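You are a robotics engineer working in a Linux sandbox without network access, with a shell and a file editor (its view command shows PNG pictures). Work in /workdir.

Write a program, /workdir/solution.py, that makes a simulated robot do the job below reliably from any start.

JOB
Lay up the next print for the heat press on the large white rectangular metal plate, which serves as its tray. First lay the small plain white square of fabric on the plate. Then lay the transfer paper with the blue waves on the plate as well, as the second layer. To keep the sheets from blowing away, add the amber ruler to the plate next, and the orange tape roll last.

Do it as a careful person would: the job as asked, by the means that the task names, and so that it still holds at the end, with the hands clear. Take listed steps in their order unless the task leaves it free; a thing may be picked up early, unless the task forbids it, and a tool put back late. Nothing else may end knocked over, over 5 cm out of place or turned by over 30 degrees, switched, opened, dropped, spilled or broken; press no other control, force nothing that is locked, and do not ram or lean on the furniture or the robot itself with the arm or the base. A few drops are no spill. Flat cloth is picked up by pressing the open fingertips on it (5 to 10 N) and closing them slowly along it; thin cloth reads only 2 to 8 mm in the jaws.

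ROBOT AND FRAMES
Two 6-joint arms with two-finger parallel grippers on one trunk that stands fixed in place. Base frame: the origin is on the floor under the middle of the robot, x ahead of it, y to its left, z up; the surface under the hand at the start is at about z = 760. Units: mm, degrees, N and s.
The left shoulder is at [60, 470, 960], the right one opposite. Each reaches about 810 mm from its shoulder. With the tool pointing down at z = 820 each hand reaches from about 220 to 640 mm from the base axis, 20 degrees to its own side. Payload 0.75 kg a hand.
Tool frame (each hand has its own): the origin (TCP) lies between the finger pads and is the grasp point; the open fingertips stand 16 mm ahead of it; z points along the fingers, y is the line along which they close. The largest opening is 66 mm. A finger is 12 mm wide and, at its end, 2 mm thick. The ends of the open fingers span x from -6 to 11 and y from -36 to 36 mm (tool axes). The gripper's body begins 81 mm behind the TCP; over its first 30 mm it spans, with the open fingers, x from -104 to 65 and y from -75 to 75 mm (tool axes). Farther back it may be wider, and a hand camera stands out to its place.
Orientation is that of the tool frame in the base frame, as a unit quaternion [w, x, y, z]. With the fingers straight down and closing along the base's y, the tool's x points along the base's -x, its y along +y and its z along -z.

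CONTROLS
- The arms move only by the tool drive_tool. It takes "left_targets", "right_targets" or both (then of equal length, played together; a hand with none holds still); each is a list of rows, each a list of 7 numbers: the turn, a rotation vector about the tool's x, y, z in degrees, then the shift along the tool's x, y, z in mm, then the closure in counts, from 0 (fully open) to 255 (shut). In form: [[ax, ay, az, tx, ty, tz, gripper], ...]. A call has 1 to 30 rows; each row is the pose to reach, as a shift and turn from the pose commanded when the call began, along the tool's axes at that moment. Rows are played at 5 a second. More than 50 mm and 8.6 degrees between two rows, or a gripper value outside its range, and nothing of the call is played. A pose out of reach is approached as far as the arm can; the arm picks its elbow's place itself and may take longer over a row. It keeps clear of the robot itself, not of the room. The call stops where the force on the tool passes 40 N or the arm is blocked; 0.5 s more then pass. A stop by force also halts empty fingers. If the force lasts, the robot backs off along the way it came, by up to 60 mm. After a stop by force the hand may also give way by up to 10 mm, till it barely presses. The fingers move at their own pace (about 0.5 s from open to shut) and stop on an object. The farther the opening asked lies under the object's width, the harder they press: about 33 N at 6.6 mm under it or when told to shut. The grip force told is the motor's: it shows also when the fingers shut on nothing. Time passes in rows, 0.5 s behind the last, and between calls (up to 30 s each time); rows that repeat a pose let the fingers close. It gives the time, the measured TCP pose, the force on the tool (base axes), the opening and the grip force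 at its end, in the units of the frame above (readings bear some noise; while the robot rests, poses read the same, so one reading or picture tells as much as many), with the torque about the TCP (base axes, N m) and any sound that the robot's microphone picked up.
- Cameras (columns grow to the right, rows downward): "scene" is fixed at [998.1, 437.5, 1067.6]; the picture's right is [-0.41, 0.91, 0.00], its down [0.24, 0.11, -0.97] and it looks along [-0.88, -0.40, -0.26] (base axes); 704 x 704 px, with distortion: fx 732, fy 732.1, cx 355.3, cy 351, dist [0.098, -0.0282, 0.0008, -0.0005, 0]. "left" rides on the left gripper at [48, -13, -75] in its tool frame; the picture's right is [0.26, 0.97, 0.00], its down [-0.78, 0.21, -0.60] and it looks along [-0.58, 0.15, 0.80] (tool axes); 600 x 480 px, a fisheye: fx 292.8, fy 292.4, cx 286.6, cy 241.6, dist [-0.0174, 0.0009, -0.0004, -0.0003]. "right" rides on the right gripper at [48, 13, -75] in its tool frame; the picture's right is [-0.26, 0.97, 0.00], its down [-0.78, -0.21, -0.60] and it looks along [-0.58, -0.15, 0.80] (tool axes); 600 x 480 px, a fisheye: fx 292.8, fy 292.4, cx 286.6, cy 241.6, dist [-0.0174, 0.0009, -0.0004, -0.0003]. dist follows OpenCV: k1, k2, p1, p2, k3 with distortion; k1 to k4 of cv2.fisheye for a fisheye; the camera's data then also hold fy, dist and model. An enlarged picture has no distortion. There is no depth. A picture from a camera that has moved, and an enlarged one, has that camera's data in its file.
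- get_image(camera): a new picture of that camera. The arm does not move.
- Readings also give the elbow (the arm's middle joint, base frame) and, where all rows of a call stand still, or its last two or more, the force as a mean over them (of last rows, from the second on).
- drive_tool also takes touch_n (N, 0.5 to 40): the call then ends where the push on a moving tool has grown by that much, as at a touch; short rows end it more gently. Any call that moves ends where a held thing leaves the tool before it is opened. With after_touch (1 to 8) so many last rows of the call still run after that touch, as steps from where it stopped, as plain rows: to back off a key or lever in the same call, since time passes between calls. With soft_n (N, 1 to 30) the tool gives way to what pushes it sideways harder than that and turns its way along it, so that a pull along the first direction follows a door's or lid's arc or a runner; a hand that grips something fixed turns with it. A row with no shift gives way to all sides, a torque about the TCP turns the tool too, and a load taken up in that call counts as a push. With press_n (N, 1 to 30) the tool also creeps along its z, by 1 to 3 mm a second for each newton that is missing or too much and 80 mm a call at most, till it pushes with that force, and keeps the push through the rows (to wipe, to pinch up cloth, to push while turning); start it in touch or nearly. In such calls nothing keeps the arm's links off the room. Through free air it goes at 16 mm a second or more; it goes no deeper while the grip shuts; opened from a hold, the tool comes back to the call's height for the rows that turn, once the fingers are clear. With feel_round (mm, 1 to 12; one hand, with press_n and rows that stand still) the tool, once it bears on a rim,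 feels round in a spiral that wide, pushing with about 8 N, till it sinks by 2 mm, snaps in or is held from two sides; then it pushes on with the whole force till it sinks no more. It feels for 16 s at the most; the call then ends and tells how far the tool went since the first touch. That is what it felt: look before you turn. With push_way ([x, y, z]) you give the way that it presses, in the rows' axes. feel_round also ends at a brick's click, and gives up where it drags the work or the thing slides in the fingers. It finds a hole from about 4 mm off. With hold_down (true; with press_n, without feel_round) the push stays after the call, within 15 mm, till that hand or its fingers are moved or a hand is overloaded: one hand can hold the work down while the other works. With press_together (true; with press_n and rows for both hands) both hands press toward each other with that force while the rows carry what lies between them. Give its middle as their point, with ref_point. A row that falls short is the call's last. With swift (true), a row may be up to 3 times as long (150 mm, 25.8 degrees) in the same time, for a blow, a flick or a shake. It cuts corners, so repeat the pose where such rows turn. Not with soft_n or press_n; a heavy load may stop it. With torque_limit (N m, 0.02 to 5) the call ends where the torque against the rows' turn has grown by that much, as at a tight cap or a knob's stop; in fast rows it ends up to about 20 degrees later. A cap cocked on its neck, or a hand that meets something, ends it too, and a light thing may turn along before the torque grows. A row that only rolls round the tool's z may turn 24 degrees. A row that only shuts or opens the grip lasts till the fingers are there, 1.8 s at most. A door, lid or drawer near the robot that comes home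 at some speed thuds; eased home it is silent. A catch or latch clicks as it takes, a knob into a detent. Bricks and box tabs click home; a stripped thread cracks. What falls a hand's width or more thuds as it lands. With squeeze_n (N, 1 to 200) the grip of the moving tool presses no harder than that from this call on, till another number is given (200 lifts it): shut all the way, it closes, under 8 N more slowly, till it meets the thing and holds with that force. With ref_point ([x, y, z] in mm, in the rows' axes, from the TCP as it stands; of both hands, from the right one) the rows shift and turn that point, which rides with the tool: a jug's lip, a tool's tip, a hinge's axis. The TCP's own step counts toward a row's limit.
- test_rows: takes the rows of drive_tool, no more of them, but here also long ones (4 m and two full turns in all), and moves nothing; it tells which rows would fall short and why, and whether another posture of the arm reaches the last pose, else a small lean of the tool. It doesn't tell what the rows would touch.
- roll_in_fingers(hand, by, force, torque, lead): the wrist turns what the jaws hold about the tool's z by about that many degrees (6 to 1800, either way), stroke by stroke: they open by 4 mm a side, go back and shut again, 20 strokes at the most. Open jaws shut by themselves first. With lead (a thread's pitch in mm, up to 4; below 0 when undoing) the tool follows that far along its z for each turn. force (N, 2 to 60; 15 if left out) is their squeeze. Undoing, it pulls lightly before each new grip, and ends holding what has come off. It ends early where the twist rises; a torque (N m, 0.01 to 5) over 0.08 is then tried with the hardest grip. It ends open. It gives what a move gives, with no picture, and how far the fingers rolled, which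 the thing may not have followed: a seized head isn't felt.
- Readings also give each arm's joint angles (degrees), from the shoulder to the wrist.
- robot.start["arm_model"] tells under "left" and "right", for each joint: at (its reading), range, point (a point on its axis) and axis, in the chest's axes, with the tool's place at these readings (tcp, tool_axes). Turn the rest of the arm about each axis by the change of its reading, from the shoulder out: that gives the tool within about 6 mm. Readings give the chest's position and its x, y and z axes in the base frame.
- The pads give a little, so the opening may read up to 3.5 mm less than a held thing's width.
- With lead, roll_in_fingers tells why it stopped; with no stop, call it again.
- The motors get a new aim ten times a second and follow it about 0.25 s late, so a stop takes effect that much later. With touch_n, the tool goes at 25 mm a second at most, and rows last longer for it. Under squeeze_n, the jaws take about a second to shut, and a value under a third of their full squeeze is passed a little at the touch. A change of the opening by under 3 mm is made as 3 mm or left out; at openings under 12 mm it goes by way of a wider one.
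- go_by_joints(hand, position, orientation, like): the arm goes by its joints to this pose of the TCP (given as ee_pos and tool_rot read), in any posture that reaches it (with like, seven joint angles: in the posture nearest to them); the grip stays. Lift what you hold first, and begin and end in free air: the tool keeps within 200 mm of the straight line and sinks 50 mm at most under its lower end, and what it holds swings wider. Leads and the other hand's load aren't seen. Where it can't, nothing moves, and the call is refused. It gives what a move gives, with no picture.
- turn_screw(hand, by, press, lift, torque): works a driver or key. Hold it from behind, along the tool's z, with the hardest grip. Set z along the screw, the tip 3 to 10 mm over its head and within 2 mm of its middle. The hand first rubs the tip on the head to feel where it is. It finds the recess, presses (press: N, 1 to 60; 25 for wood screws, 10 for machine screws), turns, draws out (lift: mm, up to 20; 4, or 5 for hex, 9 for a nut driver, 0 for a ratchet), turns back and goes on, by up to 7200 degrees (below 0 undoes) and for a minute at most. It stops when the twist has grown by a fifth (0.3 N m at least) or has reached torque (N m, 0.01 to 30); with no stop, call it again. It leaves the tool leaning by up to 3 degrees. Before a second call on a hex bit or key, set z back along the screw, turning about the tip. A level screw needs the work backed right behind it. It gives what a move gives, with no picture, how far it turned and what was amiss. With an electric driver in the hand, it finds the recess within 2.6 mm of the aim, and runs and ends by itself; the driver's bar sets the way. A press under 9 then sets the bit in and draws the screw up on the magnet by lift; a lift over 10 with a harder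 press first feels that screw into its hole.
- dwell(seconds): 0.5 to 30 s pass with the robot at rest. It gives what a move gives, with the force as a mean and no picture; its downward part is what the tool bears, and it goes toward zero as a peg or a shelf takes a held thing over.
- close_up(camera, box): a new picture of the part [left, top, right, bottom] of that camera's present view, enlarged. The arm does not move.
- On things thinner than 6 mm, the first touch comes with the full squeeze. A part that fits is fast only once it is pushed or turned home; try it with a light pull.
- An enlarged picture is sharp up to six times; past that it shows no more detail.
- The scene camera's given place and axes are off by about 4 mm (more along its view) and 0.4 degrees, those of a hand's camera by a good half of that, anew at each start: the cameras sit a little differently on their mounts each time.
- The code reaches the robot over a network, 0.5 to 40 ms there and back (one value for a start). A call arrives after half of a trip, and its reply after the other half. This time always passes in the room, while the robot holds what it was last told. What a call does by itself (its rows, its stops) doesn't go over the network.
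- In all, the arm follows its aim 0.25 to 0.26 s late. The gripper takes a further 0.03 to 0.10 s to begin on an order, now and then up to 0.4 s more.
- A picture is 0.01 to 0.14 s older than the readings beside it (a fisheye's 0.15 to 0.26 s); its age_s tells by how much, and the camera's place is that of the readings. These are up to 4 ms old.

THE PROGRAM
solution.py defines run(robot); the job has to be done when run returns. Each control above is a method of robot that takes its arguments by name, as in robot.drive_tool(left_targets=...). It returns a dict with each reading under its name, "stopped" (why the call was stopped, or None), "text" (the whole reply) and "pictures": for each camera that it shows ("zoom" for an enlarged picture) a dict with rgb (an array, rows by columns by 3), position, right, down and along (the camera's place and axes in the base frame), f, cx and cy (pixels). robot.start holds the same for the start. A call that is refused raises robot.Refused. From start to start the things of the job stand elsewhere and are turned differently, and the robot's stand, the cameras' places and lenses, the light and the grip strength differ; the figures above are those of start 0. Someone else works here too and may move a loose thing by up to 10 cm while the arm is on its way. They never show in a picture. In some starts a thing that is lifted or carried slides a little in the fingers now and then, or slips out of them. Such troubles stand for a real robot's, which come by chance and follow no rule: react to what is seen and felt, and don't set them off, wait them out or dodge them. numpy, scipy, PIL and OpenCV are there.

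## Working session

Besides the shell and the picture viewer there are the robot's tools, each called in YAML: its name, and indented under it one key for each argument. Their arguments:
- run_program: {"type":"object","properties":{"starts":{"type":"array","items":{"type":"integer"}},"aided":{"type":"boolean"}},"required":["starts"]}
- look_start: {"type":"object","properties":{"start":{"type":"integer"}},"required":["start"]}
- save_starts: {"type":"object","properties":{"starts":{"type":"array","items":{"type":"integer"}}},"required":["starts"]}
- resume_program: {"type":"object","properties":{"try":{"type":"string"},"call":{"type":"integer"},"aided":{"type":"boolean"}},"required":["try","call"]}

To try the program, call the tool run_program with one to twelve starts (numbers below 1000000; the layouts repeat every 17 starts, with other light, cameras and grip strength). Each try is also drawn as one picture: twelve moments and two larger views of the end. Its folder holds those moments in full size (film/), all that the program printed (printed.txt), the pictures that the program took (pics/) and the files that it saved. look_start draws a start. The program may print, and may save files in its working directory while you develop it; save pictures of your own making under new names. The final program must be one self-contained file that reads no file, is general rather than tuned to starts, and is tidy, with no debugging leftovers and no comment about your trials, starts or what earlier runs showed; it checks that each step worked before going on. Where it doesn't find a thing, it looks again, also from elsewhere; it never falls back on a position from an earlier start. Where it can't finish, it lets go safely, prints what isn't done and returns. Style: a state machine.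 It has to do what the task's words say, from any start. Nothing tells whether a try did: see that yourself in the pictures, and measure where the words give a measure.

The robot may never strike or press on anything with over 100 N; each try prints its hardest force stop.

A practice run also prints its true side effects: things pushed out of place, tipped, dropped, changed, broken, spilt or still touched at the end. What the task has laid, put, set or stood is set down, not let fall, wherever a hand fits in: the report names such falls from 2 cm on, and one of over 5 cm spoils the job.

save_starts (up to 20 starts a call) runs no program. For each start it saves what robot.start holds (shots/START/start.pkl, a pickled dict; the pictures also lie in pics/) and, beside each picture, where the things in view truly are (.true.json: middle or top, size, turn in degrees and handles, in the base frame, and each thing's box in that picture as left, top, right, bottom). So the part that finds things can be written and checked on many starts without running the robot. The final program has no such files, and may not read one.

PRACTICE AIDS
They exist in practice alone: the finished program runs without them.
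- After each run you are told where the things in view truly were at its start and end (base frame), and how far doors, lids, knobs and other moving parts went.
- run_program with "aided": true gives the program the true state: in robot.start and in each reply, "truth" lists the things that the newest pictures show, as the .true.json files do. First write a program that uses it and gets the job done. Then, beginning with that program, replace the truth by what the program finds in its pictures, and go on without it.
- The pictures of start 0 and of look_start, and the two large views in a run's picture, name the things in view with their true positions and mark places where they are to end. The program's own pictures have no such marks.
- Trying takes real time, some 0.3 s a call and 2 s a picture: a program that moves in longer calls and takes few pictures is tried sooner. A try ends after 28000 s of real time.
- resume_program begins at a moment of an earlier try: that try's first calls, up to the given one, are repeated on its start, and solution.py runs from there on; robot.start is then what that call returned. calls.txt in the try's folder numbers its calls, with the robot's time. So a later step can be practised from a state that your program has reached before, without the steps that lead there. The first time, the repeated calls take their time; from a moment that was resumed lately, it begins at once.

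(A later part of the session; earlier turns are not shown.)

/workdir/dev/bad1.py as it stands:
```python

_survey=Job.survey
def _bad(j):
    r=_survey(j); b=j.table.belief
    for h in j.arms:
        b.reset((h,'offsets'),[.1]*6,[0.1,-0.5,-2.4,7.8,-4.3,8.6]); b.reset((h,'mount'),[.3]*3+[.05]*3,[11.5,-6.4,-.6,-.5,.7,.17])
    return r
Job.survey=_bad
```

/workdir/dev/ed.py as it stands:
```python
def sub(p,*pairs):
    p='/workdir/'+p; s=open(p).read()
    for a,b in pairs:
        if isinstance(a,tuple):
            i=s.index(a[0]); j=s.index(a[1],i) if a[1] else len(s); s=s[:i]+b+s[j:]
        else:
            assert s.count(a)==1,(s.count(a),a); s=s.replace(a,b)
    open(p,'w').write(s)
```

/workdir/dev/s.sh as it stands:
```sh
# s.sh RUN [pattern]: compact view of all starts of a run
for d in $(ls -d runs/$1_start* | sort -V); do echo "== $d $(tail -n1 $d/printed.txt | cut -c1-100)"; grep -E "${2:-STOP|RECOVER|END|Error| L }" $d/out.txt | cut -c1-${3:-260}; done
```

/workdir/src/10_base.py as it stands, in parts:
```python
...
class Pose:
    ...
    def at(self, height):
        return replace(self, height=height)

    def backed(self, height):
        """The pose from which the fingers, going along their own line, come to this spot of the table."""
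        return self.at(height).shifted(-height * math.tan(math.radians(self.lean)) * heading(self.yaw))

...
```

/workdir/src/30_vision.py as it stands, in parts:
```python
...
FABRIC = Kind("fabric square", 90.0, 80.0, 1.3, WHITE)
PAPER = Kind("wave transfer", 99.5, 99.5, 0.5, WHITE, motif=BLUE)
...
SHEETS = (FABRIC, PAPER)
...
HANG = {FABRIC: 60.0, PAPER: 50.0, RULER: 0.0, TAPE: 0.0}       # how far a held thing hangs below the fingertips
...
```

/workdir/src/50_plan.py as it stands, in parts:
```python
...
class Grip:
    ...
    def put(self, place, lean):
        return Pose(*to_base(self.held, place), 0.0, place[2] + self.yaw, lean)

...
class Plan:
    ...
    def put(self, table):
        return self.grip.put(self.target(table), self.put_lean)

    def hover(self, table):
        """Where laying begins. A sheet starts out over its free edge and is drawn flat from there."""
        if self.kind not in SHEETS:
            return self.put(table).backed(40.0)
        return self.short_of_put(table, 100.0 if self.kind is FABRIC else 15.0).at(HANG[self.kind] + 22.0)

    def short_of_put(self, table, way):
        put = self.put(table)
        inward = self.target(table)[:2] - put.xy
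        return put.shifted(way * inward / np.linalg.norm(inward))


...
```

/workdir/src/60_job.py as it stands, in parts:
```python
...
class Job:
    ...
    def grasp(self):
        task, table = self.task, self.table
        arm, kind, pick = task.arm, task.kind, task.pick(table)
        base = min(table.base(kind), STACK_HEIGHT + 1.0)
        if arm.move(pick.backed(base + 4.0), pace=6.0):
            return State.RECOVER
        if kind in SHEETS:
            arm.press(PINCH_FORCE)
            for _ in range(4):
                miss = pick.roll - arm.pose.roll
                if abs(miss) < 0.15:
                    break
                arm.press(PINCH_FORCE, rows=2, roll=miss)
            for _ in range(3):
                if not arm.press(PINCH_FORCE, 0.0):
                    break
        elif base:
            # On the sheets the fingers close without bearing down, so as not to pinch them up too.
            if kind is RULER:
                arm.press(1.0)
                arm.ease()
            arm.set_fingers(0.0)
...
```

run_program:
  starts: [425,262,449,256,258,315,408,226]
  aided: true

```text
start 425: the program ran to its end; ended at 86 s after 36 calls; force stops 0; side effects: none; picture: runs/031_start425/film.png
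truly, at the start (base frame, mm): blank fabric patch middle [440.0, -140.0, 761.0], its own corners [[397.0, -98.0, 761.0], [403.0, -188.0, 761.0], [483.0, -182.0, 761.0], [477.0, -92.0, 761.0]], 100% lying open; blank photo plate middle [339.0, 118.0, 761.0], turned 104.0 degrees; wave transfer middle [320.0, -140.0, 760.0], its own corners [[275.0, -86.0, 760.0], [266.0, -186.0, 760.0], [365.0, -194.0, 760.0], [374.0, -95.0, 760.0]], 100% lying open; amber ruler middle [454.0, 289.0, 761.0], turned 92.0 degrees; heat tape roll middle [335.0, 309.0, 766.0], turned -4.0 degrees; lint roller middle [523.0, 204.0, 786.0], turned -86.0 degrees; flower transfer middle [570.0, 420.0, 760.0], its own corners [[515.0, 464.0, 760.0], [526.0, 365.0, 760.0], [625.0, 375.0, 760.0], [615.0, 475.0, 760.0]], 100% lying open; sticky roll middle [526.0, 150.0, 786.0], turned to 0.0 degrees (shut 0.0, open 360.0)
truly, at the end (base frame, mm): blank fabric patch middle [344.0, 115.0, 762.0], its own corners [[284.0, 118.0, 764.0], [348.0, 55.0, 764.0], [403.0, 110.0, 762.0], [341.0, 175.0, 762.0]], 100% lying open; blank photo plate middle [339.0, 118.0, 761.0], turned 104.0 degrees; wave transfer middle [320.0, -140.0, 760.0], its own corners [[275.0, -86.0, 760.0], [266.0, -186.0, 760.0], [365.0, -194.0, 760.0], [374.0, -95.0, 760.0]], 100% lying open; amber ruler middle [454.0, 289.0, 761.0], turned 92.0 degrees; heat tape roll middle [335.0, 309.0, 766.0], turned -4.0 degrees; sticky roll middle [526.0, 150.0, 786.0], turned to 0.0 degrees (shut 0.0, open 360.0); lint roller middle [523.0, 204.0, 786.0], turned -86.0 degrees; flower transfer middle [570.0, 420.0, 760.0], its own corners [[515.0, 464.0, 760.0], [526.0, 365.0, 760.0], [625.0, 375.0, 760.0], [615.0, 475.0, 760.0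]], 100% lying open
truly, parts that move: sticky roll turns from 0 (shut) to 360 (open) degrees: 0 at the start, 0 to 0 on the way, 0 at the end
Not done: wave transfer, ruler, tape roll

start 262: the program ran to its end; ended at 72 s after 36 calls; force stops 0; side effects: none; picture: runs/031_start262/film.png
truly, at the start (base frame, mm): blank fabric patch middle [440.0, -40.0, 761.0], its own corners [[397.0, 2.0, 761.0], [403.0, -88.0, 761.0], [483.0, -82.0, 761.0], [477.0, 8.0, 761.0]], 100% lying open; blank photo plate middle [385.0, 150.0, 761.0], turned 74.0 degrees; wave transfer middle [320.0, -40.0, 760.0], its own corners [[275.0, 14.0, 760.0], [266.0, -86.0, 760.0], [365.0, -94.0, 760.0], [374.0, 5.0, 760.0]], 100% lying open; amber ruler middle [437.0, 456.0, 761.0], turned -33.0 degrees; heat tape roll middle [254.0, 387.0, 766.0], turned -177.0 degrees; lint roller middle [523.0, 225.0, 786.0], turned -86.0 degrees; sticky roll middle [526.0, 171.0, 786.0], turned to 0.0 degrees (shut 0.0, open 360.0); flower transfer middle [570.0, 520.0, 760.0], its own corners [[515.0, 564.0, 760.0], [526.0, 465.0, 760.0], [625.0, 475.0, 760.0], [615.0, 575.0, 760.0]], 100% lying open
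truly, at the end (base frame, mm): blank fabric patch middle [390.0, 147.0, 762.0], its own corners [[333.0, 132.0, 762.0], [412.0, 92.0, 762.0], [448.0, 162.0, 762.0], [369.0, 203.0, 762.0]], 100% lying open; blank photo plate middle [385.0, 150.0, 761.0], turned 74.0 degrees; wave transfer middle [320.0, -40.0, 760.0], its own corners [[275.0, 14.0, 760.0], [266.0, -86.0, 760.0], [365.0, -94.0, 760.0], [374.0, 5.0, 760.0]], 100% lying open; amber ruler middle [437.0, 456.0, 761.0], turned -33.0 degrees; heat tape roll middle [254.0, 387.0, 766.0], turned -177.0 degrees; sticky roll middle [526.0, 171.0, 786.0], turned to 0.0 degrees (shut 0.0, open 360.0); lint roller middle [523.0, 225.0, 786.0], turned -86.0 degrees
truly, parts that move: sticky roll turns from 0 (shut) to 360 (open) degrees: 0 at the start, 0 to 0 on the way, 0 at the end
Not done: wave transfer, ruler, tape roll

start 449: the program ran to its end; ended at 81 s after 37 calls; force stops 0; side effects: none; picture: runs/031_start449/film.png
truly, at the start (base frame, mm): blank fabric patch middle [440.0, -40.0, 761.0], its own corners [[397.0, 2.0, 761.0], [403.0, -88.0, 761.0], [483.0, -82.0, 761.0], [477.0, 8.0, 761.0]], 100% lying open; blank photo plate middle [385.0, 150.0, 761.0], turned 74.0 degrees; wave transfer middle [320.0, -40.0, 760.0], its own corners [[275.0, 14.0, 760.0], [266.0, -86.0, 760.0], [365.0, -94.0, 760.0], [374.0, 5.0, 760.0]], 100% lying open; amber ruler middle [437.0, 456.0, 761.0], turned -33.0 degrees; heat tape roll middle [254.0, 387.0, 766.0], turned -177.0 degrees; lint roller middle [523.0, 225.0, 786.0], turned -86.0 degrees; sticky roll middle [526.0, 171.0, 786.0], turned to 0.0 degrees (shut 0.0, open 360.0); flower transfer middle [570.0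, 520.0, 760.0], its own corners [[515.0, 564.0, 760.0], [526.0, 465.0, 760.0], [625.0, 475.0, 760.0], [615.0, 575.0, 760.0]], 100% lying open
truly, at the end (base frame, mm): blank fabric patch middle [389.0, 144.0, 762.0], its own corners [[331.0, 130.0, 762.0], [410.0, 88.0, 762.0], [448.0, 157.0, 762.0], [369.0, 200.0, 762.0]], 100% lying open; blank photo plate middle [385.0, 150.0, 761.0], turned 74.0 degrees; wave transfer middle [320.0, -40.0, 760.0], its own corners [[275.0, 14.0, 760.0], [266.0, -86.0, 760.0], [365.0, -94.0, 760.0], [374.0, 5.0, 760.0]], 100% lying open; amber ruler middle [437.0, 456.0, 761.0], turned -33.0 degrees; heat tape roll middle [254.0, 387.0, 766.0], turned -177.0 degrees; sticky roll middle [526.0, 171.0, 786.0], turned to 0.0 degrees (shut 0.0, open 360.0); lint roller middle [523.0, 225.0, 786.0], turned -86.0 degrees
truly, parts that move: sticky roll turns from 0 (shut) to 360 (open) degrees: 0 at the start, 0 to 0 on the way, 0 at the end
Not done: wave transfer, ruler, tape roll

start 256: the program ran to its end; ended at 88 s after 37 calls; force stops 0; side effects: none; picture: runs/031_start256/film.png
truly, at the start (base frame, mm): blank fabric patch middle [490.0, -40.0, 761.0], its own corners [[447.0, 2.0, 761.0], [453.0, -88.0, 761.0], [533.0, -82.0, 761.0], [527.0, 8.0, 761.0]], 100% lying open; blank photo plate middle [401.0, 129.0, 761.0], turned 114.0 degrees; wave transfer middle [370.0, -40.0, 760.0], its own corners [[325.0, 14.0, 760.0], [316.0, -86.0, 760.0], [415.0, -94.0, 760.0], [424.0, 5.0, 760.0]], 100% lying open; amber ruler middle [435.0, 509.0, 761.0], turned -166.0 degrees; heat tape roll middle [356.0, 376.0, 766.0], turned -86.0 degrees; lint roller middle [573.0, 322.0, 786.0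], turned -86.0 degrees; sticky roll middle [576.0, 268.0, 786.0], turned to 0.0 degrees (shut 0.0, open 360.0); flower transfer middle [620.0, 520.0, 760.0], its own corners [[565.0, 564.0, 760.0], [576.0, 465.0, 760.0], [675.0, 475.0, 760.0], [665.0, 575.0, 760.0]], 100% lying open
truly, at the end (base frame, mm): blank fabric patch middle [397.0, 132.0, 762.0], its own corners [[418.0, 188.0, 762.0], [340.0, 146.0, 764.0], [376.0, 76.0, 762.0], [456.0, 117.0, 762.0]], 100% lying open; blank photo plate middle [401.0, 129.0, 761.0], turned 114.0 degrees; wave transfer middle [370.0, -40.0, 760.0], its own corners [[325.0, 14.0, 760.0], [316.0, -86.0, 760.0], [415.0, -94.0, 760.0], [424.0, 5.0, 760.0]], 100% lying open; amber ruler middle [435.0, 509.0, 761.0], turned -166.0 degrees; heat tape roll middle [356.0, 376.0, 766.0], turned -86.0 degrees; sticky roll middle [576.0, 268.0, 786.0], turned to 0.0 degrees (shut 0.0, open 360.0); lint roller middle [573.0, 322.0, 786.0], turned -86.0 degrees
truly, parts that move: sticky roll turns from 0 (shut) to 360 (open) degrees: 0 at the start, 0 to 0 on the way, 0 at the end
Not done: wave transfer, ruler, tape roll

start 258: the program ran to its end; ended at 73 s after 34 calls; force stops 0; side effects: none; picture: runs/031_start258/film.png
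truly, at the start (base frame, mm): blank fabric patch middle [490.0, -40.0, 761.0], its own corners [[447.0, 2.0, 761.0], [453.0, -88.0, 761.0], [533.0, -82.0, 761.0], [527.0, 8.0, 761.0]], 100% lying open; blank photo plate middle [346.0, 215.0, 761.0], turned -11.0 degrees; wave transfer middle [370.0, -40.0, 760.0], its own corners [[325.0, 14.0, 760.0], [316.0, -85.0, 760.0], [415.0, -94.0, 760.0], [424.0, 5.0, 760.0]], 100% lying open; amber ruler middle [438.0, 559.0, 761.0], turned -124.0 degrees; heat tape roll middle [332.0, 423.0, 766.0], turned -46.0 degrees; lint roller middle [573.0, 329.0, 786.0], turned -86.0 degrees; sticky roll middle [576.0, 275.0, 786.0], turned to 0.0 degrees (shut 0.0, open 360.0); flower transfer middle [620.0, 520.0, 760.0], its own corners [[565.0, 564.0, 760.0], [576.0, 465.0, 760.0], [675.0, 476.0, 760.0], [664.0, 575.0, 760.0]], 100% lying open
truly, at the end (base frame, mm): blank fabric patch middle [344.0, 210.0, 763.0], its own corners [[328.0, 265.0, 766.0], [289.0, 188.0, 762.0], [360.0, 153.0, 764.0], [399.0, 235.0, 762.0]], 100% lying open; blank photo plate middle [346.0, 215.0, 761.0], turned -11.0 degrees; wave transfer middle [370.0, -40.0, 760.0], its own corners [[325.0, 14.0, 760.0], [316.0, -85.0, 760.0], [415.0, -94.0, 760.0], [424.0, 5.0, 760.0]], 100% lying open; amber ruler middle [438.0, 559.0, 761.0], turned -124.0 degrees; heat tape roll middle [332.0, 423.0, 766.0], turned -46.0 degrees; sticky roll middle [576.0, 275.0, 786.0], turned to 0.0 degrees (shut 0.0, open 360.0); lint roller middle [573.0, 329.0, 786.0], turned -86.0 degrees; flower transfer middle [620.0, 520.0, 760.0], its own corners [[565.0, 564.0, 760.0], [576.0, 465.0, 760.0], [675.0, 476.0, 760.0], [664.0, 575.0, 760.0]], 100% lying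 open
truly, parts that move: sticky roll turns from 0 (shut) to 360 (open) degrees: 0 at the start, 0 to 0 on the way, 0 at the end
Not done: wave transfer, ruler, tape roll

start 315: the program ran to its end; ended at 76 s after 36 calls; force stops 0; side effects: none; picture: runs/031_start315/film.png
truly, at the start (base frame, mm): blank fabric patch middle [440.0, -90.0, 761.0], its own corners [[397.0, -48.0, 761.0], [403.0, -138.0, 761.0], [483.0, -132.0, 761.0], [477.0, -42.0, 761.0]], 100% lying open; blank photo plate middle [439.0, 51.0, 761.0], turned 81.0 degrees; wave transfer middle [320.0, -90.0, 760.0], its own corners [[275.0, -36.0, 760.0], [266.0, -135.0, 760.0], [365.0, -144.0, 760.0], [374.0, -45.0, 760.0]], 100% lying open; amber ruler middle [425.0, 323.0, 761.0], turned 21.0 degrees; heat tape roll middle [249.0, 213.0, 766.0], turned 136.0 degrees; sticky roll middle [589.0, 56.0, 786.0], turned to 0.0 degrees (shut 0.0, open 360.0); lint roller middle [586.0, 110.0, 786.0], turned -86.0 degrees; flower transfer middle [570.0, 470.0, 760.0], its own corners [[515.0, 514.0, 760.0], [526.0, 415.0, 760.0], [625.0, 426.0, 760.0], [614.0, 525.0, 760.0]], 100% lying open
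truly, at the end (base frame, mm): blank fabric patch middle [446.0, 51.0, 762.0], its own corners [[401.0, 12.0, 762.0], [490.0, 11.0, 764.0], [491.0, 90.0, 762.0], [401.0, 92.0, 762.0]], 100% lying open; blank photo plate middle [439.0, 51.0, 761.0], turned 81.0 degrees; wave transfer middle [320.0, -90.0, 760.0], its own corners [[275.0, -36.0, 760.0], [266.0, -135.0, 760.0], [365.0, -144.0, 760.0], [374.0, -45.0, 760.0]], 100% lying open; amber ruler middle [425.0, 323.0, 761.0], turned 21.0 degrees; heat tape roll middle [249.0, 213.0, 766.0], turned 136.0 degrees; sticky roll middle [589.0, 56.0, 786.0], turned to 0.0 degrees (shut 0.0, open 360.0); lint roller middle [586.0, 110.0, 786.0], turned -86.0 degrees; flower transfer middle [570.0, 470.0, 760.0], its own corners [[515.0, 514.0, 760.0], [526.0, 415.0, 760.0], [625.0, 426.0, 760.0], [614.0, 525.0, 760.0]], 100% lying open
truly, parts that move: sticky roll turns from 0 (shut) to 360 (open) degrees: 0 at the start, 0 to 0 on the way, 0 at the end
Not done: wave transfer, ruler, tape roll

start 408: the program ran to its end; ended at 85 s after 39 calls; force stops 0; side effects: none; picture: runs/031_start408/film.png
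truly, at the start (base frame, mm): blank fabric patch middle [440.0, -140.0, 761.0], its own corners [[397.0, -98.0, 761.0], [403.0, -188.0, 761.0], [483.0, -182.0, 761.0], [477.0, -92.0, 761.0]], 100% lying open; blank photo plate middle [339.0, 118.0, 761.0], turned 104.0 degrees; wave transfer middle [320.0, -140.0, 760.0], its own corners [[275.0, -86.0, 760.0], [266.0, -186.0, 760.0], [365.0, -194.0, 760.0], [374.0, -95.0, 760.0]], 100% lying open; amber ruler middle [454.0, 289.0, 761.0], turned 92.0 degrees; heat tape roll middle [335.0, 309.0, 766.0], turned -4.0 degrees; flower transfer middle [570.0, 420.0, 760.0], its own corners [[515.0, 464.0, 760.0], [526.0, 365.0, 760.0], [625.0, 375.0, 760.0], [615.0, 475.0, 760.0]], 100% lying open; lint roller middle [523.0, 204.0, 786.0], turned -86.0 degrees; sticky roll middle [526.0, 150.0, 786.0], turned to 0.0 degrees (shut 0.0, open 360.0)
truly, at the end (base frame, mm): blank fabric patch middle [345.0, 119.0, 762.0], its own corners [[285.0, 124.0, 762.0], [346.0, 59.0, 765.0], [404.0, 112.0, 763.0], [343.0, 179.0, 762.0]], 100% lying open; blank photo plate middle [339.0, 118.0, 761.0], turned 104.0 degrees; wave transfer middle [320.0, -140.0, 760.0], its own corners [[275.0, -86.0, 760.0], [266.0, -186.0, 760.0], [365.0, -194.0, 760.0], [374.0, -95.0, 760.0]], 100% lying open; amber ruler middle [454.0, 289.0, 761.0], turned 92.0 degrees; heat tape roll middle [335.0, 309.0, 766.0], turned -4.0 degrees; sticky roll middle [526.0, 150.0, 786.0], turned to 0.0 degrees (shut 0.0, open 360.0); lint roller middle [523.0, 204.0, 786.0], turned -86.0 degrees; flower transfer middle [570.0, 420.0, 760.0], its own corners [[515.0, 464.0, 760.0], [526.0, 365.0, 760.0], [625.0, 375.0, 760.0], [615.0, 475.0, 760.0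]], 100% lying open
truly, parts that move: sticky roll turns from 0 (shut) to 360 (open) degrees: 0 at the start, 0 to 0 on the way, 0 at the end
Not done: wave transfer, ruler, tape roll

start 226: the program ran to its end; ended at 78 s after 35 calls; force stops 0; side effects: none; picture: runs/031_start226/film.png
truly, at the start (base frame, mm): blank fabric patch middle [490.0, -40.0, 761.0], its own corners [[447.0, 2.0, 761.0], [453.0, -88.0, 761.0], [533.0, -82.0, 761.0], [527.0, 8.0, 761.0]], 100% lying open; blank photo plate middle [389.0, 114.0, 761.0], turned 82.0 degrees; wave transfer middle [370.0, -40.0, 760.0], its own corners [[325.0, 14.0, 760.0], [316.0, -86.0, 760.0], [415.0, -94.0, 760.0], [424.0, 5.0, 760.0]], 100% lying open; amber ruler middle [440.0, 492.0, 761.0], turned -42.0 degrees; heat tape roll middle [395.0, 283.0, 766.0], turned -12.0 degrees; lint roller middle [573.0, 247.0, 786.0], turned -86.0 degrees; sticky roll middle [576.0, 193.0, 786.0], turned to 0.0 degrees (shut 0.0, open 360.0); flower transfer middle [620.0, 520.0, 760.0], its own corners [[565.0, 564.0, 760.0], [576.0, 465.0, 760.0], [675.0, 475.0, 760.0], [665.0, 575.0, 760.0]], 100% lying open
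truly, at the end (base frame, mm): blank fabric patch middle [391.0, 93.0, 762.0], its own corners [[375.0, 36.0, 762.0], [450.0, 82.0, 762.0], [409.0, 150.0, 762.0], [334.0, 103.0, 768.0]], 100% lying open; blank photo plate middle [389.0, 114.0, 761.0], turned 82.0 degrees; wave transfer middle [370.0, -40.0, 760.0], its own corners [[325.0, 14.0, 760.0], [316.0, -86.0, 760.0], [415.0, -94.0, 760.0], [424.0, 5.0, 760.0]], 100% lying open; amber ruler middle [440.0, 492.0, 761.0], turned -42.0 degrees; heat tape roll middle [395.0, 283.0, 766.0], turned -12.0 degrees; sticky roll middle [576.0, 193.0, 786.0], turned to 0.0 degrees (shut 0.0, open 360.0); lint roller middle [573.0, 247.0, 786.0], turned -86.0 degrees
truly, parts that move: sticky roll turns from 0 (shut) to 360 (open) degrees: 0 at the start, 0 to 0 on the way, 0 at the end
Not done: wave transfer, ruler, tape roll
```

```bash
cd /workdir && python dev/fh.py 031 2>&1 | cut -c1-140; sh dev/s.sh 031 'APPROACH LAY| T ' 170; sed -n '/GRASP -> CARRY/,$p' runs/031_start226/out.txt | head -20 | cut -c1-200
```

```text
t226 r 15/40 st 549/553 | -80,-19 y-23 o0.27 |   0,-28 y-42 o0.97 |   5,-20 y 39 o1.00 | drift 0,2 h4 0,3 h2
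t256 r 20/45 st 547/564 | -22, 89 y  0 o0.43 |   7, -8 y 13 o0.70 |   2, -3 y  3 o1.00 | drift -2,-1 h3 -3,0 h2
t258 l 30/45 st 576/323 |   1,-78 y -9 o0.32 |   6, -1 y -3 o0.85 |  -5,  1 y-15 o1.00 | drift 0,-1 h2 -1,-4 h2
t262 l 20/40 st 564/354 | -82, 12 y-17 o0.47 |  12,  4 y-22 o0.74 |   1,  6 y-11 o1.00 | drift 1,1 h3 2,3 h2
t315 r 10/35 st 495/551 | -78, 10 y-23 o0.33 |  11,  3 y -6 o0.80 |   6,  1 y  8 o1.00 | drift 1,2 h0 1,3 h0
t408 r 15/45 st 443/507 | -83,-34 y 29 o0.29 |   1,-13 y 44 o0.53 |   0,  5 y 28 o1.00 | drift -1,1 h4 -2,4 h1
t425 r 15/45 st 444/507 | -73,-14 y -9 o0.31 |   7, -1 y 34 o0.59 |   4,  4 y 30 o1.00 | drift -1,2 h1 -2,3 h1
t449 l 20/40 st 564/354 | -83,  7 y-14 o0.51 |  11,  1 y-21 o0.70 |   4,  6 y-12 o1.00 | drift 1,1 h3 3,4 h3
== runs/031_start226 Not done: wave transfer, ruler, tape roll
  5 PLAN -> APPROACH LAY fabric square right grip [23.0, 0.0] y90 o28 lean 15/40 berth [0.0, 0.0, 0.0] tw -42/29 st 549/553 cost 11.8
 35       T fab -6 21 y40 open 1.00 top 8 cz [2, 2, 2, 8] => sound 1 
== runs/031_start256 Not done: wave transfer, ruler, tape roll
  5 PLAN -> APPROACH LAY fabric square right grip [-0.0, -18.0] y180 o28 lean 20/45 berth [0.0, 0.0, 192.0] tw 53/-32 st 547/564 cost 12.6
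 37       T fab 2 -4 y4 open 1.00 top 6 cz [2, 4, 2, 2] => sound 1 
== runs/031_start258 Not done: wave transfer, ruler, tape roll
  5 PLAN -> APPROACH LAY fabric square left grip [-0.0, -18.0] y360 o28 lean 30/45 berth [0.0, 0.0, 180.0] tw -41/-82 st 576/323 cost 16.7
 34       T fab -5 1 y-15 open 1.00 top 12 cz [6, 2, 4, 2] => sound 1 
== runs/031_start262 Not done: wave transfer, ruler, tape roll
  6 PLAN -> APPROACH LAY fabric square left grip [-0.0, -18.0] y360 o28 lean 20/40 berth [0.0, 0.0, 0.0] tw -34/42 st 564/354 cost 7.2
 36       T fab -6 1 y-11 open 1.00 top 6 cz [2, 2, 2, 2] => sound 1 
== runs/031_start315 Not done: wave transfer, ruler, tape roll
  5 PLAN -> APPROACH LAY fabric square right grip [23.0, 0.0] y90 o28 lean 10/35 berth [0.0, 0.0, 0.0] tw -41/35 st 495/551 cost 10.4
 36       T fab -7 -1 y8 open 1.00 top 4 cz [2, 4, 2, 2] => sound 1 
== runs/031_start408 Not done: wave transfer, ruler, tape roll
  8 PLAN -> APPROACH LAY fabric square right grip [23.0, 0.0] y90 o28 lean 15/45 berth [0.0, 0.0, 294.0] tw -39/-31 st 443/507 cost 16.8
 39       T fab -5 1 y29 open 1.00 top 5 cz [2, 5, 3, 2] => sound 1 
== runs/031_start425 Not done: wave transfer, ruler, tape roll
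  5 PLAN -> APPROACH LAY fabric square right grip [23.0, 0.0] y90 o28 lean 15/45 berth [0.0, 0.0, 294.0] tw -39/-31 st 444/507 cost 16.8
 36       T fab -4 5 y31 open 1.00 top 6 cz [4, 4, 2, 2] => sound 1 
== runs/031_start449 Not done: wave transfer, ruler, tape roll
  5 PLAN -> APPROACH LAY fabric square left grip [-0.0, -18.0] y360 o28 lean 20/40 berth [0.0, 0.0, 0.0] tw -34/43 st 564/354 cost 7.2
 37       T fab -6 5 y-12 open 1.00 top 5 cz [2, 2, 2, 2] => sound 1 
 18 GRASP -> CARRY 
 19    move r (360.4 122.3 h82.0 y83.0 l40.0 r0.00) err 0.2 -0.3 h6.4 y0.2 r-0.56 w0.7
 20    move r (310.4 122.3 h82.0 y83.0 l40.0 r0.00) err 1.2 1.8 h3.9 y-0.2 r-0.05 w0.7
 21    look r pla[-1, 1] tap[-3, 1] | unk [] (308.6 125.7 h85.8 y83.0 l40.2 r0.27)
 21       H fab at 307 106 y59 onplate 80 20 y-23 open 0.27 top 93 cz [38, 70, 55, 6] | held err [-20, 22] y24 grip [23.0, 0.0] 90
 21 CARRY -> LAY 
 22    move r (311.5 124.1 h60.0 y83.0 l40.0 r0.00) err -0.3 -2.5 h-5.7 y-0.2 r0.42 w0.7
 23    move r (368.8 98.5 h22.0 y83.0 l40.0 r0.00) err -0.3 -0.6 h-3.8 y-0.1 r-0.02 w0.7
 25    move r (409.3 100.3 h14.0 y83.0 l40.0 r0.00) err 1.2 -0.5 h0.0 y0.0 r0.25 w0.7
 26    move r (410.2 106.9 h6.0 y83.0 l40.0 r0.00) err 2.4 -2.0 h-2.0 y0.0 r0.36 w0.7
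 27    look r pla[-1, 1] | unk [] (412.8 104.4 h4.4 y83.1 l40.2 r0.57)
 27       H fab at 385 86 y39 onplate 0 29 y-43 open 0.97 top 13 cz [1, 2, 3, 8] | held err [6, 20] y44 grip [23.0, 0.0] 90
 28    press [2.0] {} (414.0 107.0 h4.3 y83.1 l40.5 r-0.02) w 0.7 ff 33.4 F [-7.1, -11.3, 7.6]
 29    press [2.0, 32.0] {'rows': 6} (413.5 108.0 h2.9 y83.2 l40.5 r-0.05) w 32.0 ff 0.1 F [-13.9, -16.1, 7.6]
 31    move r (408.6 70.1 h45.0 y83.4 l40.5 r0.04) err 1.8 0.6 h5.1 y-0.4 r-0.52 w32.2
 31 LAY -> CHECK 
 32    move r (410.3 70.7 h95.0 y83.1 l41.2 r-0.48) err -0.1 -1.7 h4.7 y-0.1 r-0.10 w32.2
 33    move r (330.0 -400.0 h220.0 y15.0 l5.0 r0.00) err 0.3 -1.0 h-1.5 y-0.2 r0.81 w32.2
 34    move l (397.4 108.9 h170.0 y-33.1 l0.0 r0.00) err -1.6 1.8 h-3.7 y0.0 r0.15 w66.1
 35    look l wav[0, 1] pla[-1, 1] oth[-6, 3] rul[-5, 2] tap[-3, 1] | unk ['fab'] (395.2 111.2 h166.9 y-33.0 l-0.9 r0.12)
```

```bash
cd /workdir && python - <<'E'
import sys
sys.path.insert(0,'dev')
from ed import sub
sub('src/60_job.py',
 ("""        if kind in SHEETS:
            steps = [(task.hover(table).at(HANG[kind]), 12.0, None), (put.backed(14.0), 8.0, (2.5, 0.8))]
            if kind is FABRIC:
                steps.insert(1, (task.short_of_put(table, 40.0).backed(22.0), 8.0, None))
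        else:
            steps = [(put.backed(release + 10.0), 8.0, (1.5, 0.5))]
        for pose, pace, within in steps + [(put.backed(release), 5.0, None if kind is FABRIC else (1.7, 0.8))]:
""","""        steps = [(task.hover(table).at(HANG[kind]), 12.0, None)] if kind in SHEETS else []
        if kind is FABRIC:
            # Trailing over the plate for the last stretch, it straightens out behind the fingers.
            steps += [(task.short_of_put(table, 40.0).backed(22.0), 8.0, None),
                      (put.backed(14.0), 8.0, (2.5, 0.8)), (put.backed(release), 5.0, None)]
        else:
            height, within = (14.0, (2.5, 0.8)) if kind is PAPER else (release + 10.0, (1.5, 0.5))
            steps += [(put.backed(height), 8.0, within), (put.backed(release), 5.0, (1.7, 0.8))]
        for pose, pace, within in steps:
"""))
sub('src/50_plan.py',
 ("""    def short_of_put(self, table, way):
""","""    def short_of_put(self, table, way):
        \"\"\"The pose for letting go, moved this far towards the held sheet's free edge.\"\"\"
"""))
E
sh dev/build.sh; python dev/tp.py | cut -c1-150; sh dev/build.sh dev/wrap.py dev/bad1.py
```

```text
 0 | r 16.9 l15/45 s445/508 k 24 | l  5.0 l25/15 s562/453 k  0 c 1 | l  0.2 l 0/ 0 s433/426 v-25 | l  0.0 l 0/ 0 s319/445 3s
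 1 | r 12.8 l20/45 s547/564 k 12 | l  0.9 l 5/ 5 s550/452 k  0 c-1 | l  0.2 l 0/ 0 s377/505 v 25 | l  0.0 l 0/ 0 s314/457 1s
 2 | r 16.8 l15/45 s526/565 k 24 | l  5.3 l20/35 s554/553 k  0 c-1 | l  2.3 l15/15 s550/545 v 25 | l  2.0 l15/15 s464/556 3s
 3 | l 15.6 l30/45 s571/317 k  0 | l  0.8 l 5/ 5 s550/396 k  0 c-1 | l  0.1 l 0/ 0 s388/362 v 25 | l  0.0 l 0/ 0 s269/374 2s
 4 | r  0.6 l 5/10 s503/542 k  0 | r  0.4 l 0/ 5 s446/535 k  0 c 1 | l  0.5 l 0/ 0 s427/505 v-25 | l  0.0 l 0/ 0 s274/543 1s
 5 | r 12.0 l15/40 s551/555 k  0 | l  0.7 l 5/ 5 s550/454 k  0 c-1 | l  0.0 l 0/ 0 s380/501 v 25 | l  0.0 l 0/ 0 s376/445 1s
 6 | r  9.6 l15/30 s551/550 k  0 | l  0.7 l 5/ 5 s550/448 k  0 c-1 | l  0.1 l 0/ 0 s488/491 v 25 | l  0.1 l 0/ 0 s339/436 1s
 7 | l  7.3 l20/40 s564/353 k  0 | l  0.3 l 0/ 0 s550/468 k  0 c 1 | l  0.0 l 0/ 0 s377/445 v-25 | l  0.1 l 0/ 0 s226/426 1s
 8 | r 10.5 l15/40 s487/559 k 12 | l  1.6 l15/15 s547/545 k  0 c-1 | l  0.1 l 0/ 0 s507/542 v 25 | l  0.0 l 0/ 0 s397/543 2s
 9 | r 10.3 l10/30 s528/560 k  0 | l  1.5 l15/15 s547/539 k  0 c 1 | l  0.2 l 5/ 5 s380/534 v-25 | l  0.1 l 0/ 0 s347/541 2s
10 | r 11.6 l15/40 s526/566 k 12 | l  3.1 l20/20 s554/544 k  0 c-1 | l  0.2 l 5/ 5 s425/540 v 25 | l  0.2 l 5/ 5 s448/538 2s
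11 | r  9.7 l10/35 s466/561 k 12 | l  4.9 l25/15 s562/547 k  0 c 1 | l  0.1 l 0/ 0 s409/544 v-25 | l  0.0 l 0/ 0 s306/545 2s
12 | r  9.7 l15/45 s526/569 k  0 | l  4.8 l20/30 s554/556 k  0 c-1 | l  8.7 l20/20 s579/515 v 25 | l  0.6 l 5/ 5 s456/554 2s
13 | l  7.3 l20/40 s564/359 k  0 | l  0.3 l 0/ 0 s550/470 k  0 c 1 | l  0.0 l 0/ 0 s310/444 v-25 | l  0.1 l 0/ 0 s275/428 1s
14 | r  6.8 l15/40 s456/561 k  0 | r  3.7 l10/30 s416/540 k  0 c-1 | l  3.1 l15/15 s533/559 v 25 | l  2.7 l20/20 s400/552 2s
15 | r  0.6 l 5/10 s503/513 k  0 | r  0.2 l 0/ 5 s397/531 k  0 c-1 | l  0.1 l 0/ 0 s454/539 v 25 | l  0.0 l 0/ 0 s271/484 1s
16 | r  1.0 l 5/15 s540/492 k  0 | r  0.3 l 0/ 5 s427/525 k  0 c-1 | l  0.2 l 0/ 0 s471/513 v 25 | l  0.1 l 0/ 0 s374/458 1s
```

run_program:
  starts: [401,403,404]
  aided: true

```text
start 401: the program ran to its end; ended at 270 s after 134 calls; force stops 0; side effects: none; picture: runs/032_start401/film.png
truly, at the start (base frame, mm): blank fabric patch middle [490.0, -90.0, 761.0], its own corners [[447.0, -48.0, 761.0], [453.0, -138.0, 761.0], [533.0, -132.0, 761.0], [527.0, -42.0, 761.0]], 100% lying open; blank photo plate middle [447.0, 50.0, 761.0], turned -90.0 degrees; wave transfer middle [370.0, -90.0, 760.0], its own corners [[325.0, -36.0, 760.0], [316.0, -136.0, 760.0], [415.0, -144.0, 760.0], [424.0, -45.0, 760.0]], 100% lying open; amber ruler middle [468.0, 295.0, 761.0], turned -19.0 degrees; heat tape roll middle [437.0, 181.0, 766.0], turned -81.0 degrees; flower transfer middle [620.0, 470.0, 760.0], its own corners [[565.0, 514.0, 760.0], [576.0, 415.0, 760.0], [675.0, 425.0, 760.0], [665.0, 525.0, 760.0]], 100% lying open; lint roller middle [620.0, 110.0, 786.0], turned -86.0 degrees; sticky roll middle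 [623.0, 56.0, 786.0], turned to 0.0 degrees (shut 0.0, open 360.0)
truly, at the end (base frame, mm): blank fabric patch middle [445.0, 49.0, 762.0], its own corners [[486.0, 93.0, 762.0], [398.0, 85.0, 762.0], [404.0, 6.0, 762.0], [494.0, 13.0, 762.0]], 100% lying open; blank photo plate middle [447.0, 50.0, 761.0], turned -90.0 degrees; wave transfer middle [441.0, 49.0, 764.0], its own corners [[407.0, -8.0, 761.0], [496.0, 10.0, 761.0], [481.0, 107.0, 763.0], [383.0, 87.0, 763.0]], 100% lying open; amber ruler middle [443.0, 63.0, 765.0], turned -2.0 degrees; heat tape roll middle [447.0, 35.0, 775.0], turned -119.0 degrees; flower transfer middle [620.0, 470.0, 760.0], its own corners [[565.0, 514.0, 760.0], [576.0, 415.0, 760.0], [675.0, 425.0, 760.0], [665.0, 525.0, 760.0]], 100% lying open
truly, parts that move: sticky roll turns from 0 (shut) to 360 (open) degrees: 0 at the start, 0 to 0 on the way, 0 at the end
The print is laid up.

start 403: the program ran to its end; ended at 351 s after 199 calls; force stops 21, the hardest at 45 N; side effects: none; picture: runs/032_start403/film.png
truly, at the start (base frame, mm): blank fabric patch middle [490.0, -90.0, 761.0], its own corners [[447.0, -48.0, 761.0], [453.0, -138.0, 761.0], [533.0, -132.0, 761.0], [527.0, -42.0, 761.0]], 100% lying open; blank photo plate middle [467.0, 55.0, 761.0], turned -77.0 degrees; wave transfer middle [370.0, -90.0, 760.0], its own corners [[325.0, -36.0, 760.0], [316.0, -136.0, 760.0], [415.0, -144.0, 760.0], [424.0, -45.0, 760.0]], 100% lying open; amber ruler middle [618.0, 220.0, 761.0], turned -90.0 degrees; heat tape roll middle [476.0, 234.0, 766.0], turned -7.0 degrees; lint roller middle [721.0, 110.0, 786.0], turned -86.0 degrees; sticky roll middle [724.0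, 56.0, 786.0], turned to 0.0 degrees (shut 0.0, open 360.0); flower transfer middle [620.0, 470.0, 760.0], its own corners [[565.0, 514.0, 760.0], [576.0, 415.0, 760.0], [675.0, 425.0, 760.0], [665.0, 525.0, 760.0]], 100% lying open
truly, at the end (base frame, mm): blank fabric patch middle [469.0, 50.0, 762.0], its own corners [[506.0, 96.0, 762.0], [418.0, 81.0, 762.0], [431.0, 3.0, 763.0], [520.0, 18.0, 762.0]], 100% lying open; blank photo plate middle [467.0, 55.0, 761.0], turned -77.0 degrees; wave transfer middle [464.0, 60.0, 764.0], its own corners [[433.0, -1.0, 764.0], [524.0, 25.0, 762.0], [499.0, 121.0, 763.0], [403.0, 93.0, 763.0]], 100% lying open; amber ruler middle [459.0, 69.0, 764.0], turned 11.0 degrees; heat tape roll middle [468.0, 46.0, 774.0], turned -49.0 degrees; flower transfer middle [620.0, 470.0, 760.0], its own corners [[565.0, 514.0, 760.0], [576.0, 415.0, 760.0], [675.0, 425.0, 760.0], [665.0, 525.0, 760.0]], 100% lying open
truly, parts that move: sticky roll turns from 0 (shut) to 360 (open) degrees: 0 at the start, 0 to 0 on the way, 0 at the end
The print is laid up.

start 404: the program ran to its end; ended at 234 s after 121 calls; force stops 0; side effects: none; picture: runs/032_start404/film.png
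truly, at the start (base frame, mm): blank fabric patch middle [440.0, -40.0, 761.0], its own corners [[397.0, 2.0, 761.0], [403.0, -88.0, 761.0], [483.0, -82.0, 761.0], [477.0, 8.0, 761.0]], 100% lying open; blank photo plate middle [383.0, 147.0, 761.0], turned 76.0 degrees; wave transfer middle [320.0, -40.0, 760.0], its own corners [[275.0, 14.0, 760.0], [266.0, -86.0, 760.0], [365.0, -94.0, 760.0], [374.0, 5.0, 760.0]], 100% lying open; amber ruler middle [370.0, 464.0, 761.0], turned 154.0 degrees; heat tape roll middle [287.0, 307.0, 766.0], turned 104.0 degrees; lint roller middle [523.0, 232.0, 786.0], turned -86.0 degrees; flower transfer middle [570.0, 520.0, 760.0], its own corners [[515.0, 564.0, 760.0], [526.0, 465.0, 760.0], [625.0, 475.0, 760.0], [615.0, 575.0, 760.0]], 100% lying open; sticky roll middle [526.0, 178.0, 786.0], turned to 0.0 degrees (shut 0.0, open 360.0)
truly, at the end (base frame, mm): blank fabric patch middle [385.0, 152.0, 762.0], its own corners [[334.0, 121.0, 762.0], [421.0, 104.0, 762.0], [437.0, 183.0, 762.0], [349.0, 200.0, 762.0]], 100% lying open; blank photo plate middle [383.0, 147.0, 761.0], turned 76.0 degrees; wave transfer middle [382.0, 150.0, 764.0], its own corners [[326.0, 112.0, 761.0], [414.0, 91.0, 761.0], [442.0, 185.0, 763.0], [345.0, 209.0, 763.0]], 100% lying open; amber ruler middle [387.0, 171.0, 765.0], turned 167.0 degrees; heat tape roll middle [377.0, 137.0, 774.0], turned 35.0 degrees; flower transfer middle [570.0, 520.0, 760.0], its own corners [[515.0, 564.0, 760.0], [526.0, 465.0, 760.0], [625.0, 475.0, 760.0], [615.0, 575.0, 760.0]], 100% lying open; lint roller middle [523.0, 232.0, 786.0], turned -86.0 degrees; sticky roll middle [526.0, 178.0, 786.0], turned to 0.0 degrees (shut 0.0, open 360.0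)
truly, parts that move: sticky roll turns from 0 (shut) to 360 (open) degrees: 0 at the start, 0 to 0 on the way, 0 at the end
The print is laid up.
```

```bash
cd /workdir && sh dev/s.sh 032 'RECALIB|APPROACH -> PLAN' 100; grep -E 'STOP|->|move l' runs/032_start403/out.txt | awk '/STOP/{f=1} f' | cut -c1-150 | head -70
```

```text
== runs/032_start401 The print is laid up.
  8 APPROACH -> PLAN 
 11 APPROACH -> RECALIBRATE 
 15 RECALIBRATE -> PLAN 
 49 APPROACH -> PLAN 
 52 APPROACH -> RECALIBRATE 
 57 RECALIBRATE -> PLAN 
== runs/032_start403 The print is laid up.
  8 APPROACH -> PLAN 
 11 APPROACH -> RECALIBRATE 
 15 RECALIBRATE -> PLAN 
 81 APPROACH -> PLAN 
116 APPROACH -> RECALIBRATE 
121 RECALIBRATE -> PLAN 
== runs/032_start404 The print is laid up.
  8 APPROACH -> PLAN 
 11 APPROACH -> RECALIBRATE 
 15 RECALIBRATE -> PLAN 
 51    STOP stopped in row 6 (left hand): the force on the tool passed its limit at 40 N (the readings are from after the 
 53    STOP stopped in row 4 (left hand): the force on the tool passed its limit at 40 N (the readings are from after the 
 55    STOP stopped in row 4 (left hand): the force on the tool passed its limit at 40 N (the readings are from after the 
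 57    STOP stopped in row 4 (left hand): the force on the tool passed its limit at 40 N (the readings are from after the 
 58    move l (333.9 -82.4 h10.5 y264.7 l20.0 r0.60) err 5.0 -3.6 h18.3 y-0.0 r1.30 w44.2
 60    move l (334.9 -71.7 h40.0 y264.7 l20.0 r0.60) err -2.3 0.9 h-8.5 y0.6 r-0.59 w43.9
 62    STOP stopped in row 4 (left hand): the force on the tool passed its limit at 40 N (the readings are from after the 
 64    STOP stopped in row 4 (left hand): the force on the tool passed its limit at 40 N (the readings are from after the 
 67    STOP stopped in row 6 (left hand): the force on the tool passed its limit at 45 N (the readings are from after the 
 68    move l (333.9 -82.4 h10.5 y264.7 l20.0 r0.60) err 5.9 -2.6 h18.3 y0.0 r1.14 w43.9
 70    move l (334.9 -71.7 h40.0 y264.7 l20.0 r0.60) err -4.8 1.5 h-9.7 y0.2 r-0.64 w43.9
 72    STOP stopped in row 4 (left hand): the force on the tool passed its limit at 40 N (the readings are from after the 
 74    STOP stopped in row 4 (left hand): the force on the tool passed its limit at 40 N (the readings are from after the 
 76    STOP stopped in row 4 (left hand): the force on the tool passed its limit at 40 N (the readings are from after the 
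 78    STOP stopped in row 5 (left hand): the force on the tool passed its limit at 40 N (the readings are from after the 
 79    move l (333.9 -82.4 h10.5 y264.7 l20.0 r0.60) err 5.2 -2.5 h18.1 y-0.0 r1.03 w44.4
 81    move l (334.9 -71.7 h40.0 y264.7 l20.0 r0.60) err -2.2 -0.1 h-7.7 y0.3 r-0.51 w43.9
 81 APPROACH -> PLAN 
 81 PLAN -> APPROACH LAY wave transfer left grip [-42.0, 0.0] y270 o44 lean 20/30 berth [0.0, 0.0, 90.0] tw -35/68 st 557/559 cost 5.4
 82    move l (332.7 -71.8 h95.0 y-95.0 l19.7 r0.09) err 0.4 1.5 h-0.8 y0.5 r0.06 w43.9
 83    move l (333.5 -86.2 h95.0 y264.7 l20.0 r0.60) err -1.1 -0.3 h0.8 y-0.1 r0.10 w43.9
 85    move l (334.9 -71.7 h40.0 y264.7 l20.0 r0.60) err -1.3 -1.2 h0.5 y0.1 r-0.15 w43.9
 87    STOP stopped in row 6 (left hand): the force on the tool passed its limit at 40 N (the readings are from after the 
 89    STOP stopped in row 5 (left hand): the force on the tool passed its limit at 40 N (the readings are from after the 
 91    STOP stopped in row 4 (left hand): the force on the tool passed its limit at 40 N (the readings are from after the 
 93    STOP stopped in row 5 (left hand): the force on the tool passed its limit at 40 N (the readings are from after the 
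 94    move l (333.9 -82.4 h10.5 y264.7 l20.0 r0.60) err 4.3 -2.5 h18.1 y0.1 r1.12 w44.6
 96    move l (334.9 -71.7 h40.0 y264.7 l20.0 r0.60) err -2.3 1.3 h-9.9 y-0.1 r-0.52 w43.9
 98    STOP stopped in row 4 (left hand): the force on the tool passed its limit at 40 N (the readings are from after the 
100    STOP stopped in row 4 (left hand): the force on the tool passed its limit at 40 N (the readings are from after the 
103    STOP stopped in row 2 (left hand): the force on the tool passed its limit at 40 N (the readings are from after the 
104    move l (333.9 -82.4 h10.5 y264.7 l20.0 r0.60) err 5.0 -2.1 h17.9 y-0.0 r0.97 w44.4
106    move l (334.9 -71.7 h40.0 y264.7 l20.0 r0.60) err -2.2 -0.8 h-7.4 y0.1 r-0.15 w43.9
108    STOP stopped in row 4 (left hand): the force on the tool passed its limit at 40 N (the readings are from after the 
110    STOP stopped in row 5 (left hand): the force on the tool passed its limit at 40 N (the readings are from after the 
112    STOP stopped in row 6 (left hand): the force on the tool passed its limit at 40 N (the readings are from after the 
114    move l (333.9 -82.4 h10.5 y264.7 l20.0 r0.60) err 5.8 -2.4 h18.1 y0.0 r1.28 w44.4
116    move l (334.9 -71.7 h40.0 y264.7 l20.0 r0.60) err -5.0 -1.8 h-12.9 y0.4 r-0.63 w43.7
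116 APPROACH -> RECALIBRATE 
118    move l (332.8 -33.6 h95.0 y-107.3 l9.7 r2.55) err -2.9 4.7 h-13.7 y-0.2 r-1.58 w43.9
119    move l (330.0 480.0 h220.0 y-15.0 l5.0 r0.00) err -4.8 0.3 h-2.7 y0.1 r-1.00 w43.9
121 RECALIBRATE -> PLAN 
121 PLAN -> APPROACH LAY wave transfer left grip [-42.0, 0.0] y270 o44 lean 20/30 berth [0.0, 0.0, 90.0] tw -35/68 st 556/559 cost 5.3
123    move l (333.6 -85.9 h95.0 y264.7 l20.0 r0.60) err 4.6 3.0 h-3.2 y0.0 r0.62 w43.9
125    move l (335.6 -71.8 h40.0 y264.6 l20.0 r0.60) err 2.0 0.0 h-2.5 y-0.1 r0.07 w43.9
128    move l (334.7 -82.6 h10.5 y264.6 l20.0 r0.60) err 0.2 0.6 h-3.1 y0.2 r-0.03 w43.9
129 APPROACH -> GRASP 
130    move l (334.5 -84.9 h4.0 y264.6 l20.0 r0.60) err 0.6 0.3 h-2.1 y-0.0 r-0.08 w43.9
136    move l (338.7 -91.8 h72.0 y-95.4 l21.7 r0.81) err 1.1 0.2 h5.0 y0.0 r0.47 w1.4
137 GRASP -> CARRY 
139    move l (475.8 44.0 h72.0 y372.5 l30.0 r0.00) err -1.3 -0.7 h2.9 y-0.0 r-0.26 w1.2
141 CARRY -> LAY 
142    move l (475.4 44.1 h50.0 y372.4 l30.0 r0.00) err 0.6 1.1 h-0.8 y0.2 r0.08 w1.2
143    move l (470.8 27.7 h14.0 y372.4 l30.0 r0.00) err 1.3 0.9 h-0.2 y0.2 r-0.23 w1.2
144    move l (475.3 28.7 h6.0 y372.4 l30.0 r0.00) err 1.1 -1.3 h0.2 y0.1 r-0.33 w1.2
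147    move l (454.8 6.9 h45.0 y12.6 l30.2 r-0.24) err -0.1 -1.7 h2.2 y-0.0 r-0.46 w29.8
147 LAY -> CHECK 
148    move l (454.7 5.3 h95.0 y12.5 l30.6 r-0.70) err -0.5 -0.0 h1.7 y0.2 r-0.02 w29.8
149    move l (448.8 68.8 h170.0 y-31.6 l12.0 r0.00) err -2.3 1.0 h0.8 y0.0 r0.02 w65.8
150 CHECK -> PLAN 
150 PLAN -> APPROACH LAY ruler left grip [-20.0, 0.0] y0 o48 lean 25/25 berth [0.0, 25.0, 0.0] tw -76/66 st 584/512 cost 11.9
151    move l (626.8 237.7 h95.0 y-90.5 l25.0 r0.00) err -0.1 -1.4 h-1.5 y-0.1 r-0.63 w47.8
153    move l (629.5 254.9 h40.0 y-90.6 l25.0 r0.00) err 0.7 -1.0 h-1.7 y-0.1 r0.02 w47.8
155    move l (628.9 242.8 h13.0 y-90.7 l25.0 r0.00) err -0.6 -0.5 h-2.1 y-0.0 r-0.08 w47.8
156 APPROACH -> GRASP 
157    move l (628.9 238.6 h4.0 y-90.7 l25.0 r0.00) err -0.8 -0.2 h-2.6 y-0.1 r-0.20 w47.8
161    move l (632.0 237.0 h40.0 y-90.6 l25.2 r0.75) err 0.8 -0.2 h2.9 y0.0 r0.52 w26.6
162 GRASP -> CARRY 
164    move l (430.7 68.5 h40.0 y12.4 l25.0 r0.00) err 1.1 1.7 h3.2 y-0.2 r-0.07 w26.6
166 CARRY -> LAY 
```

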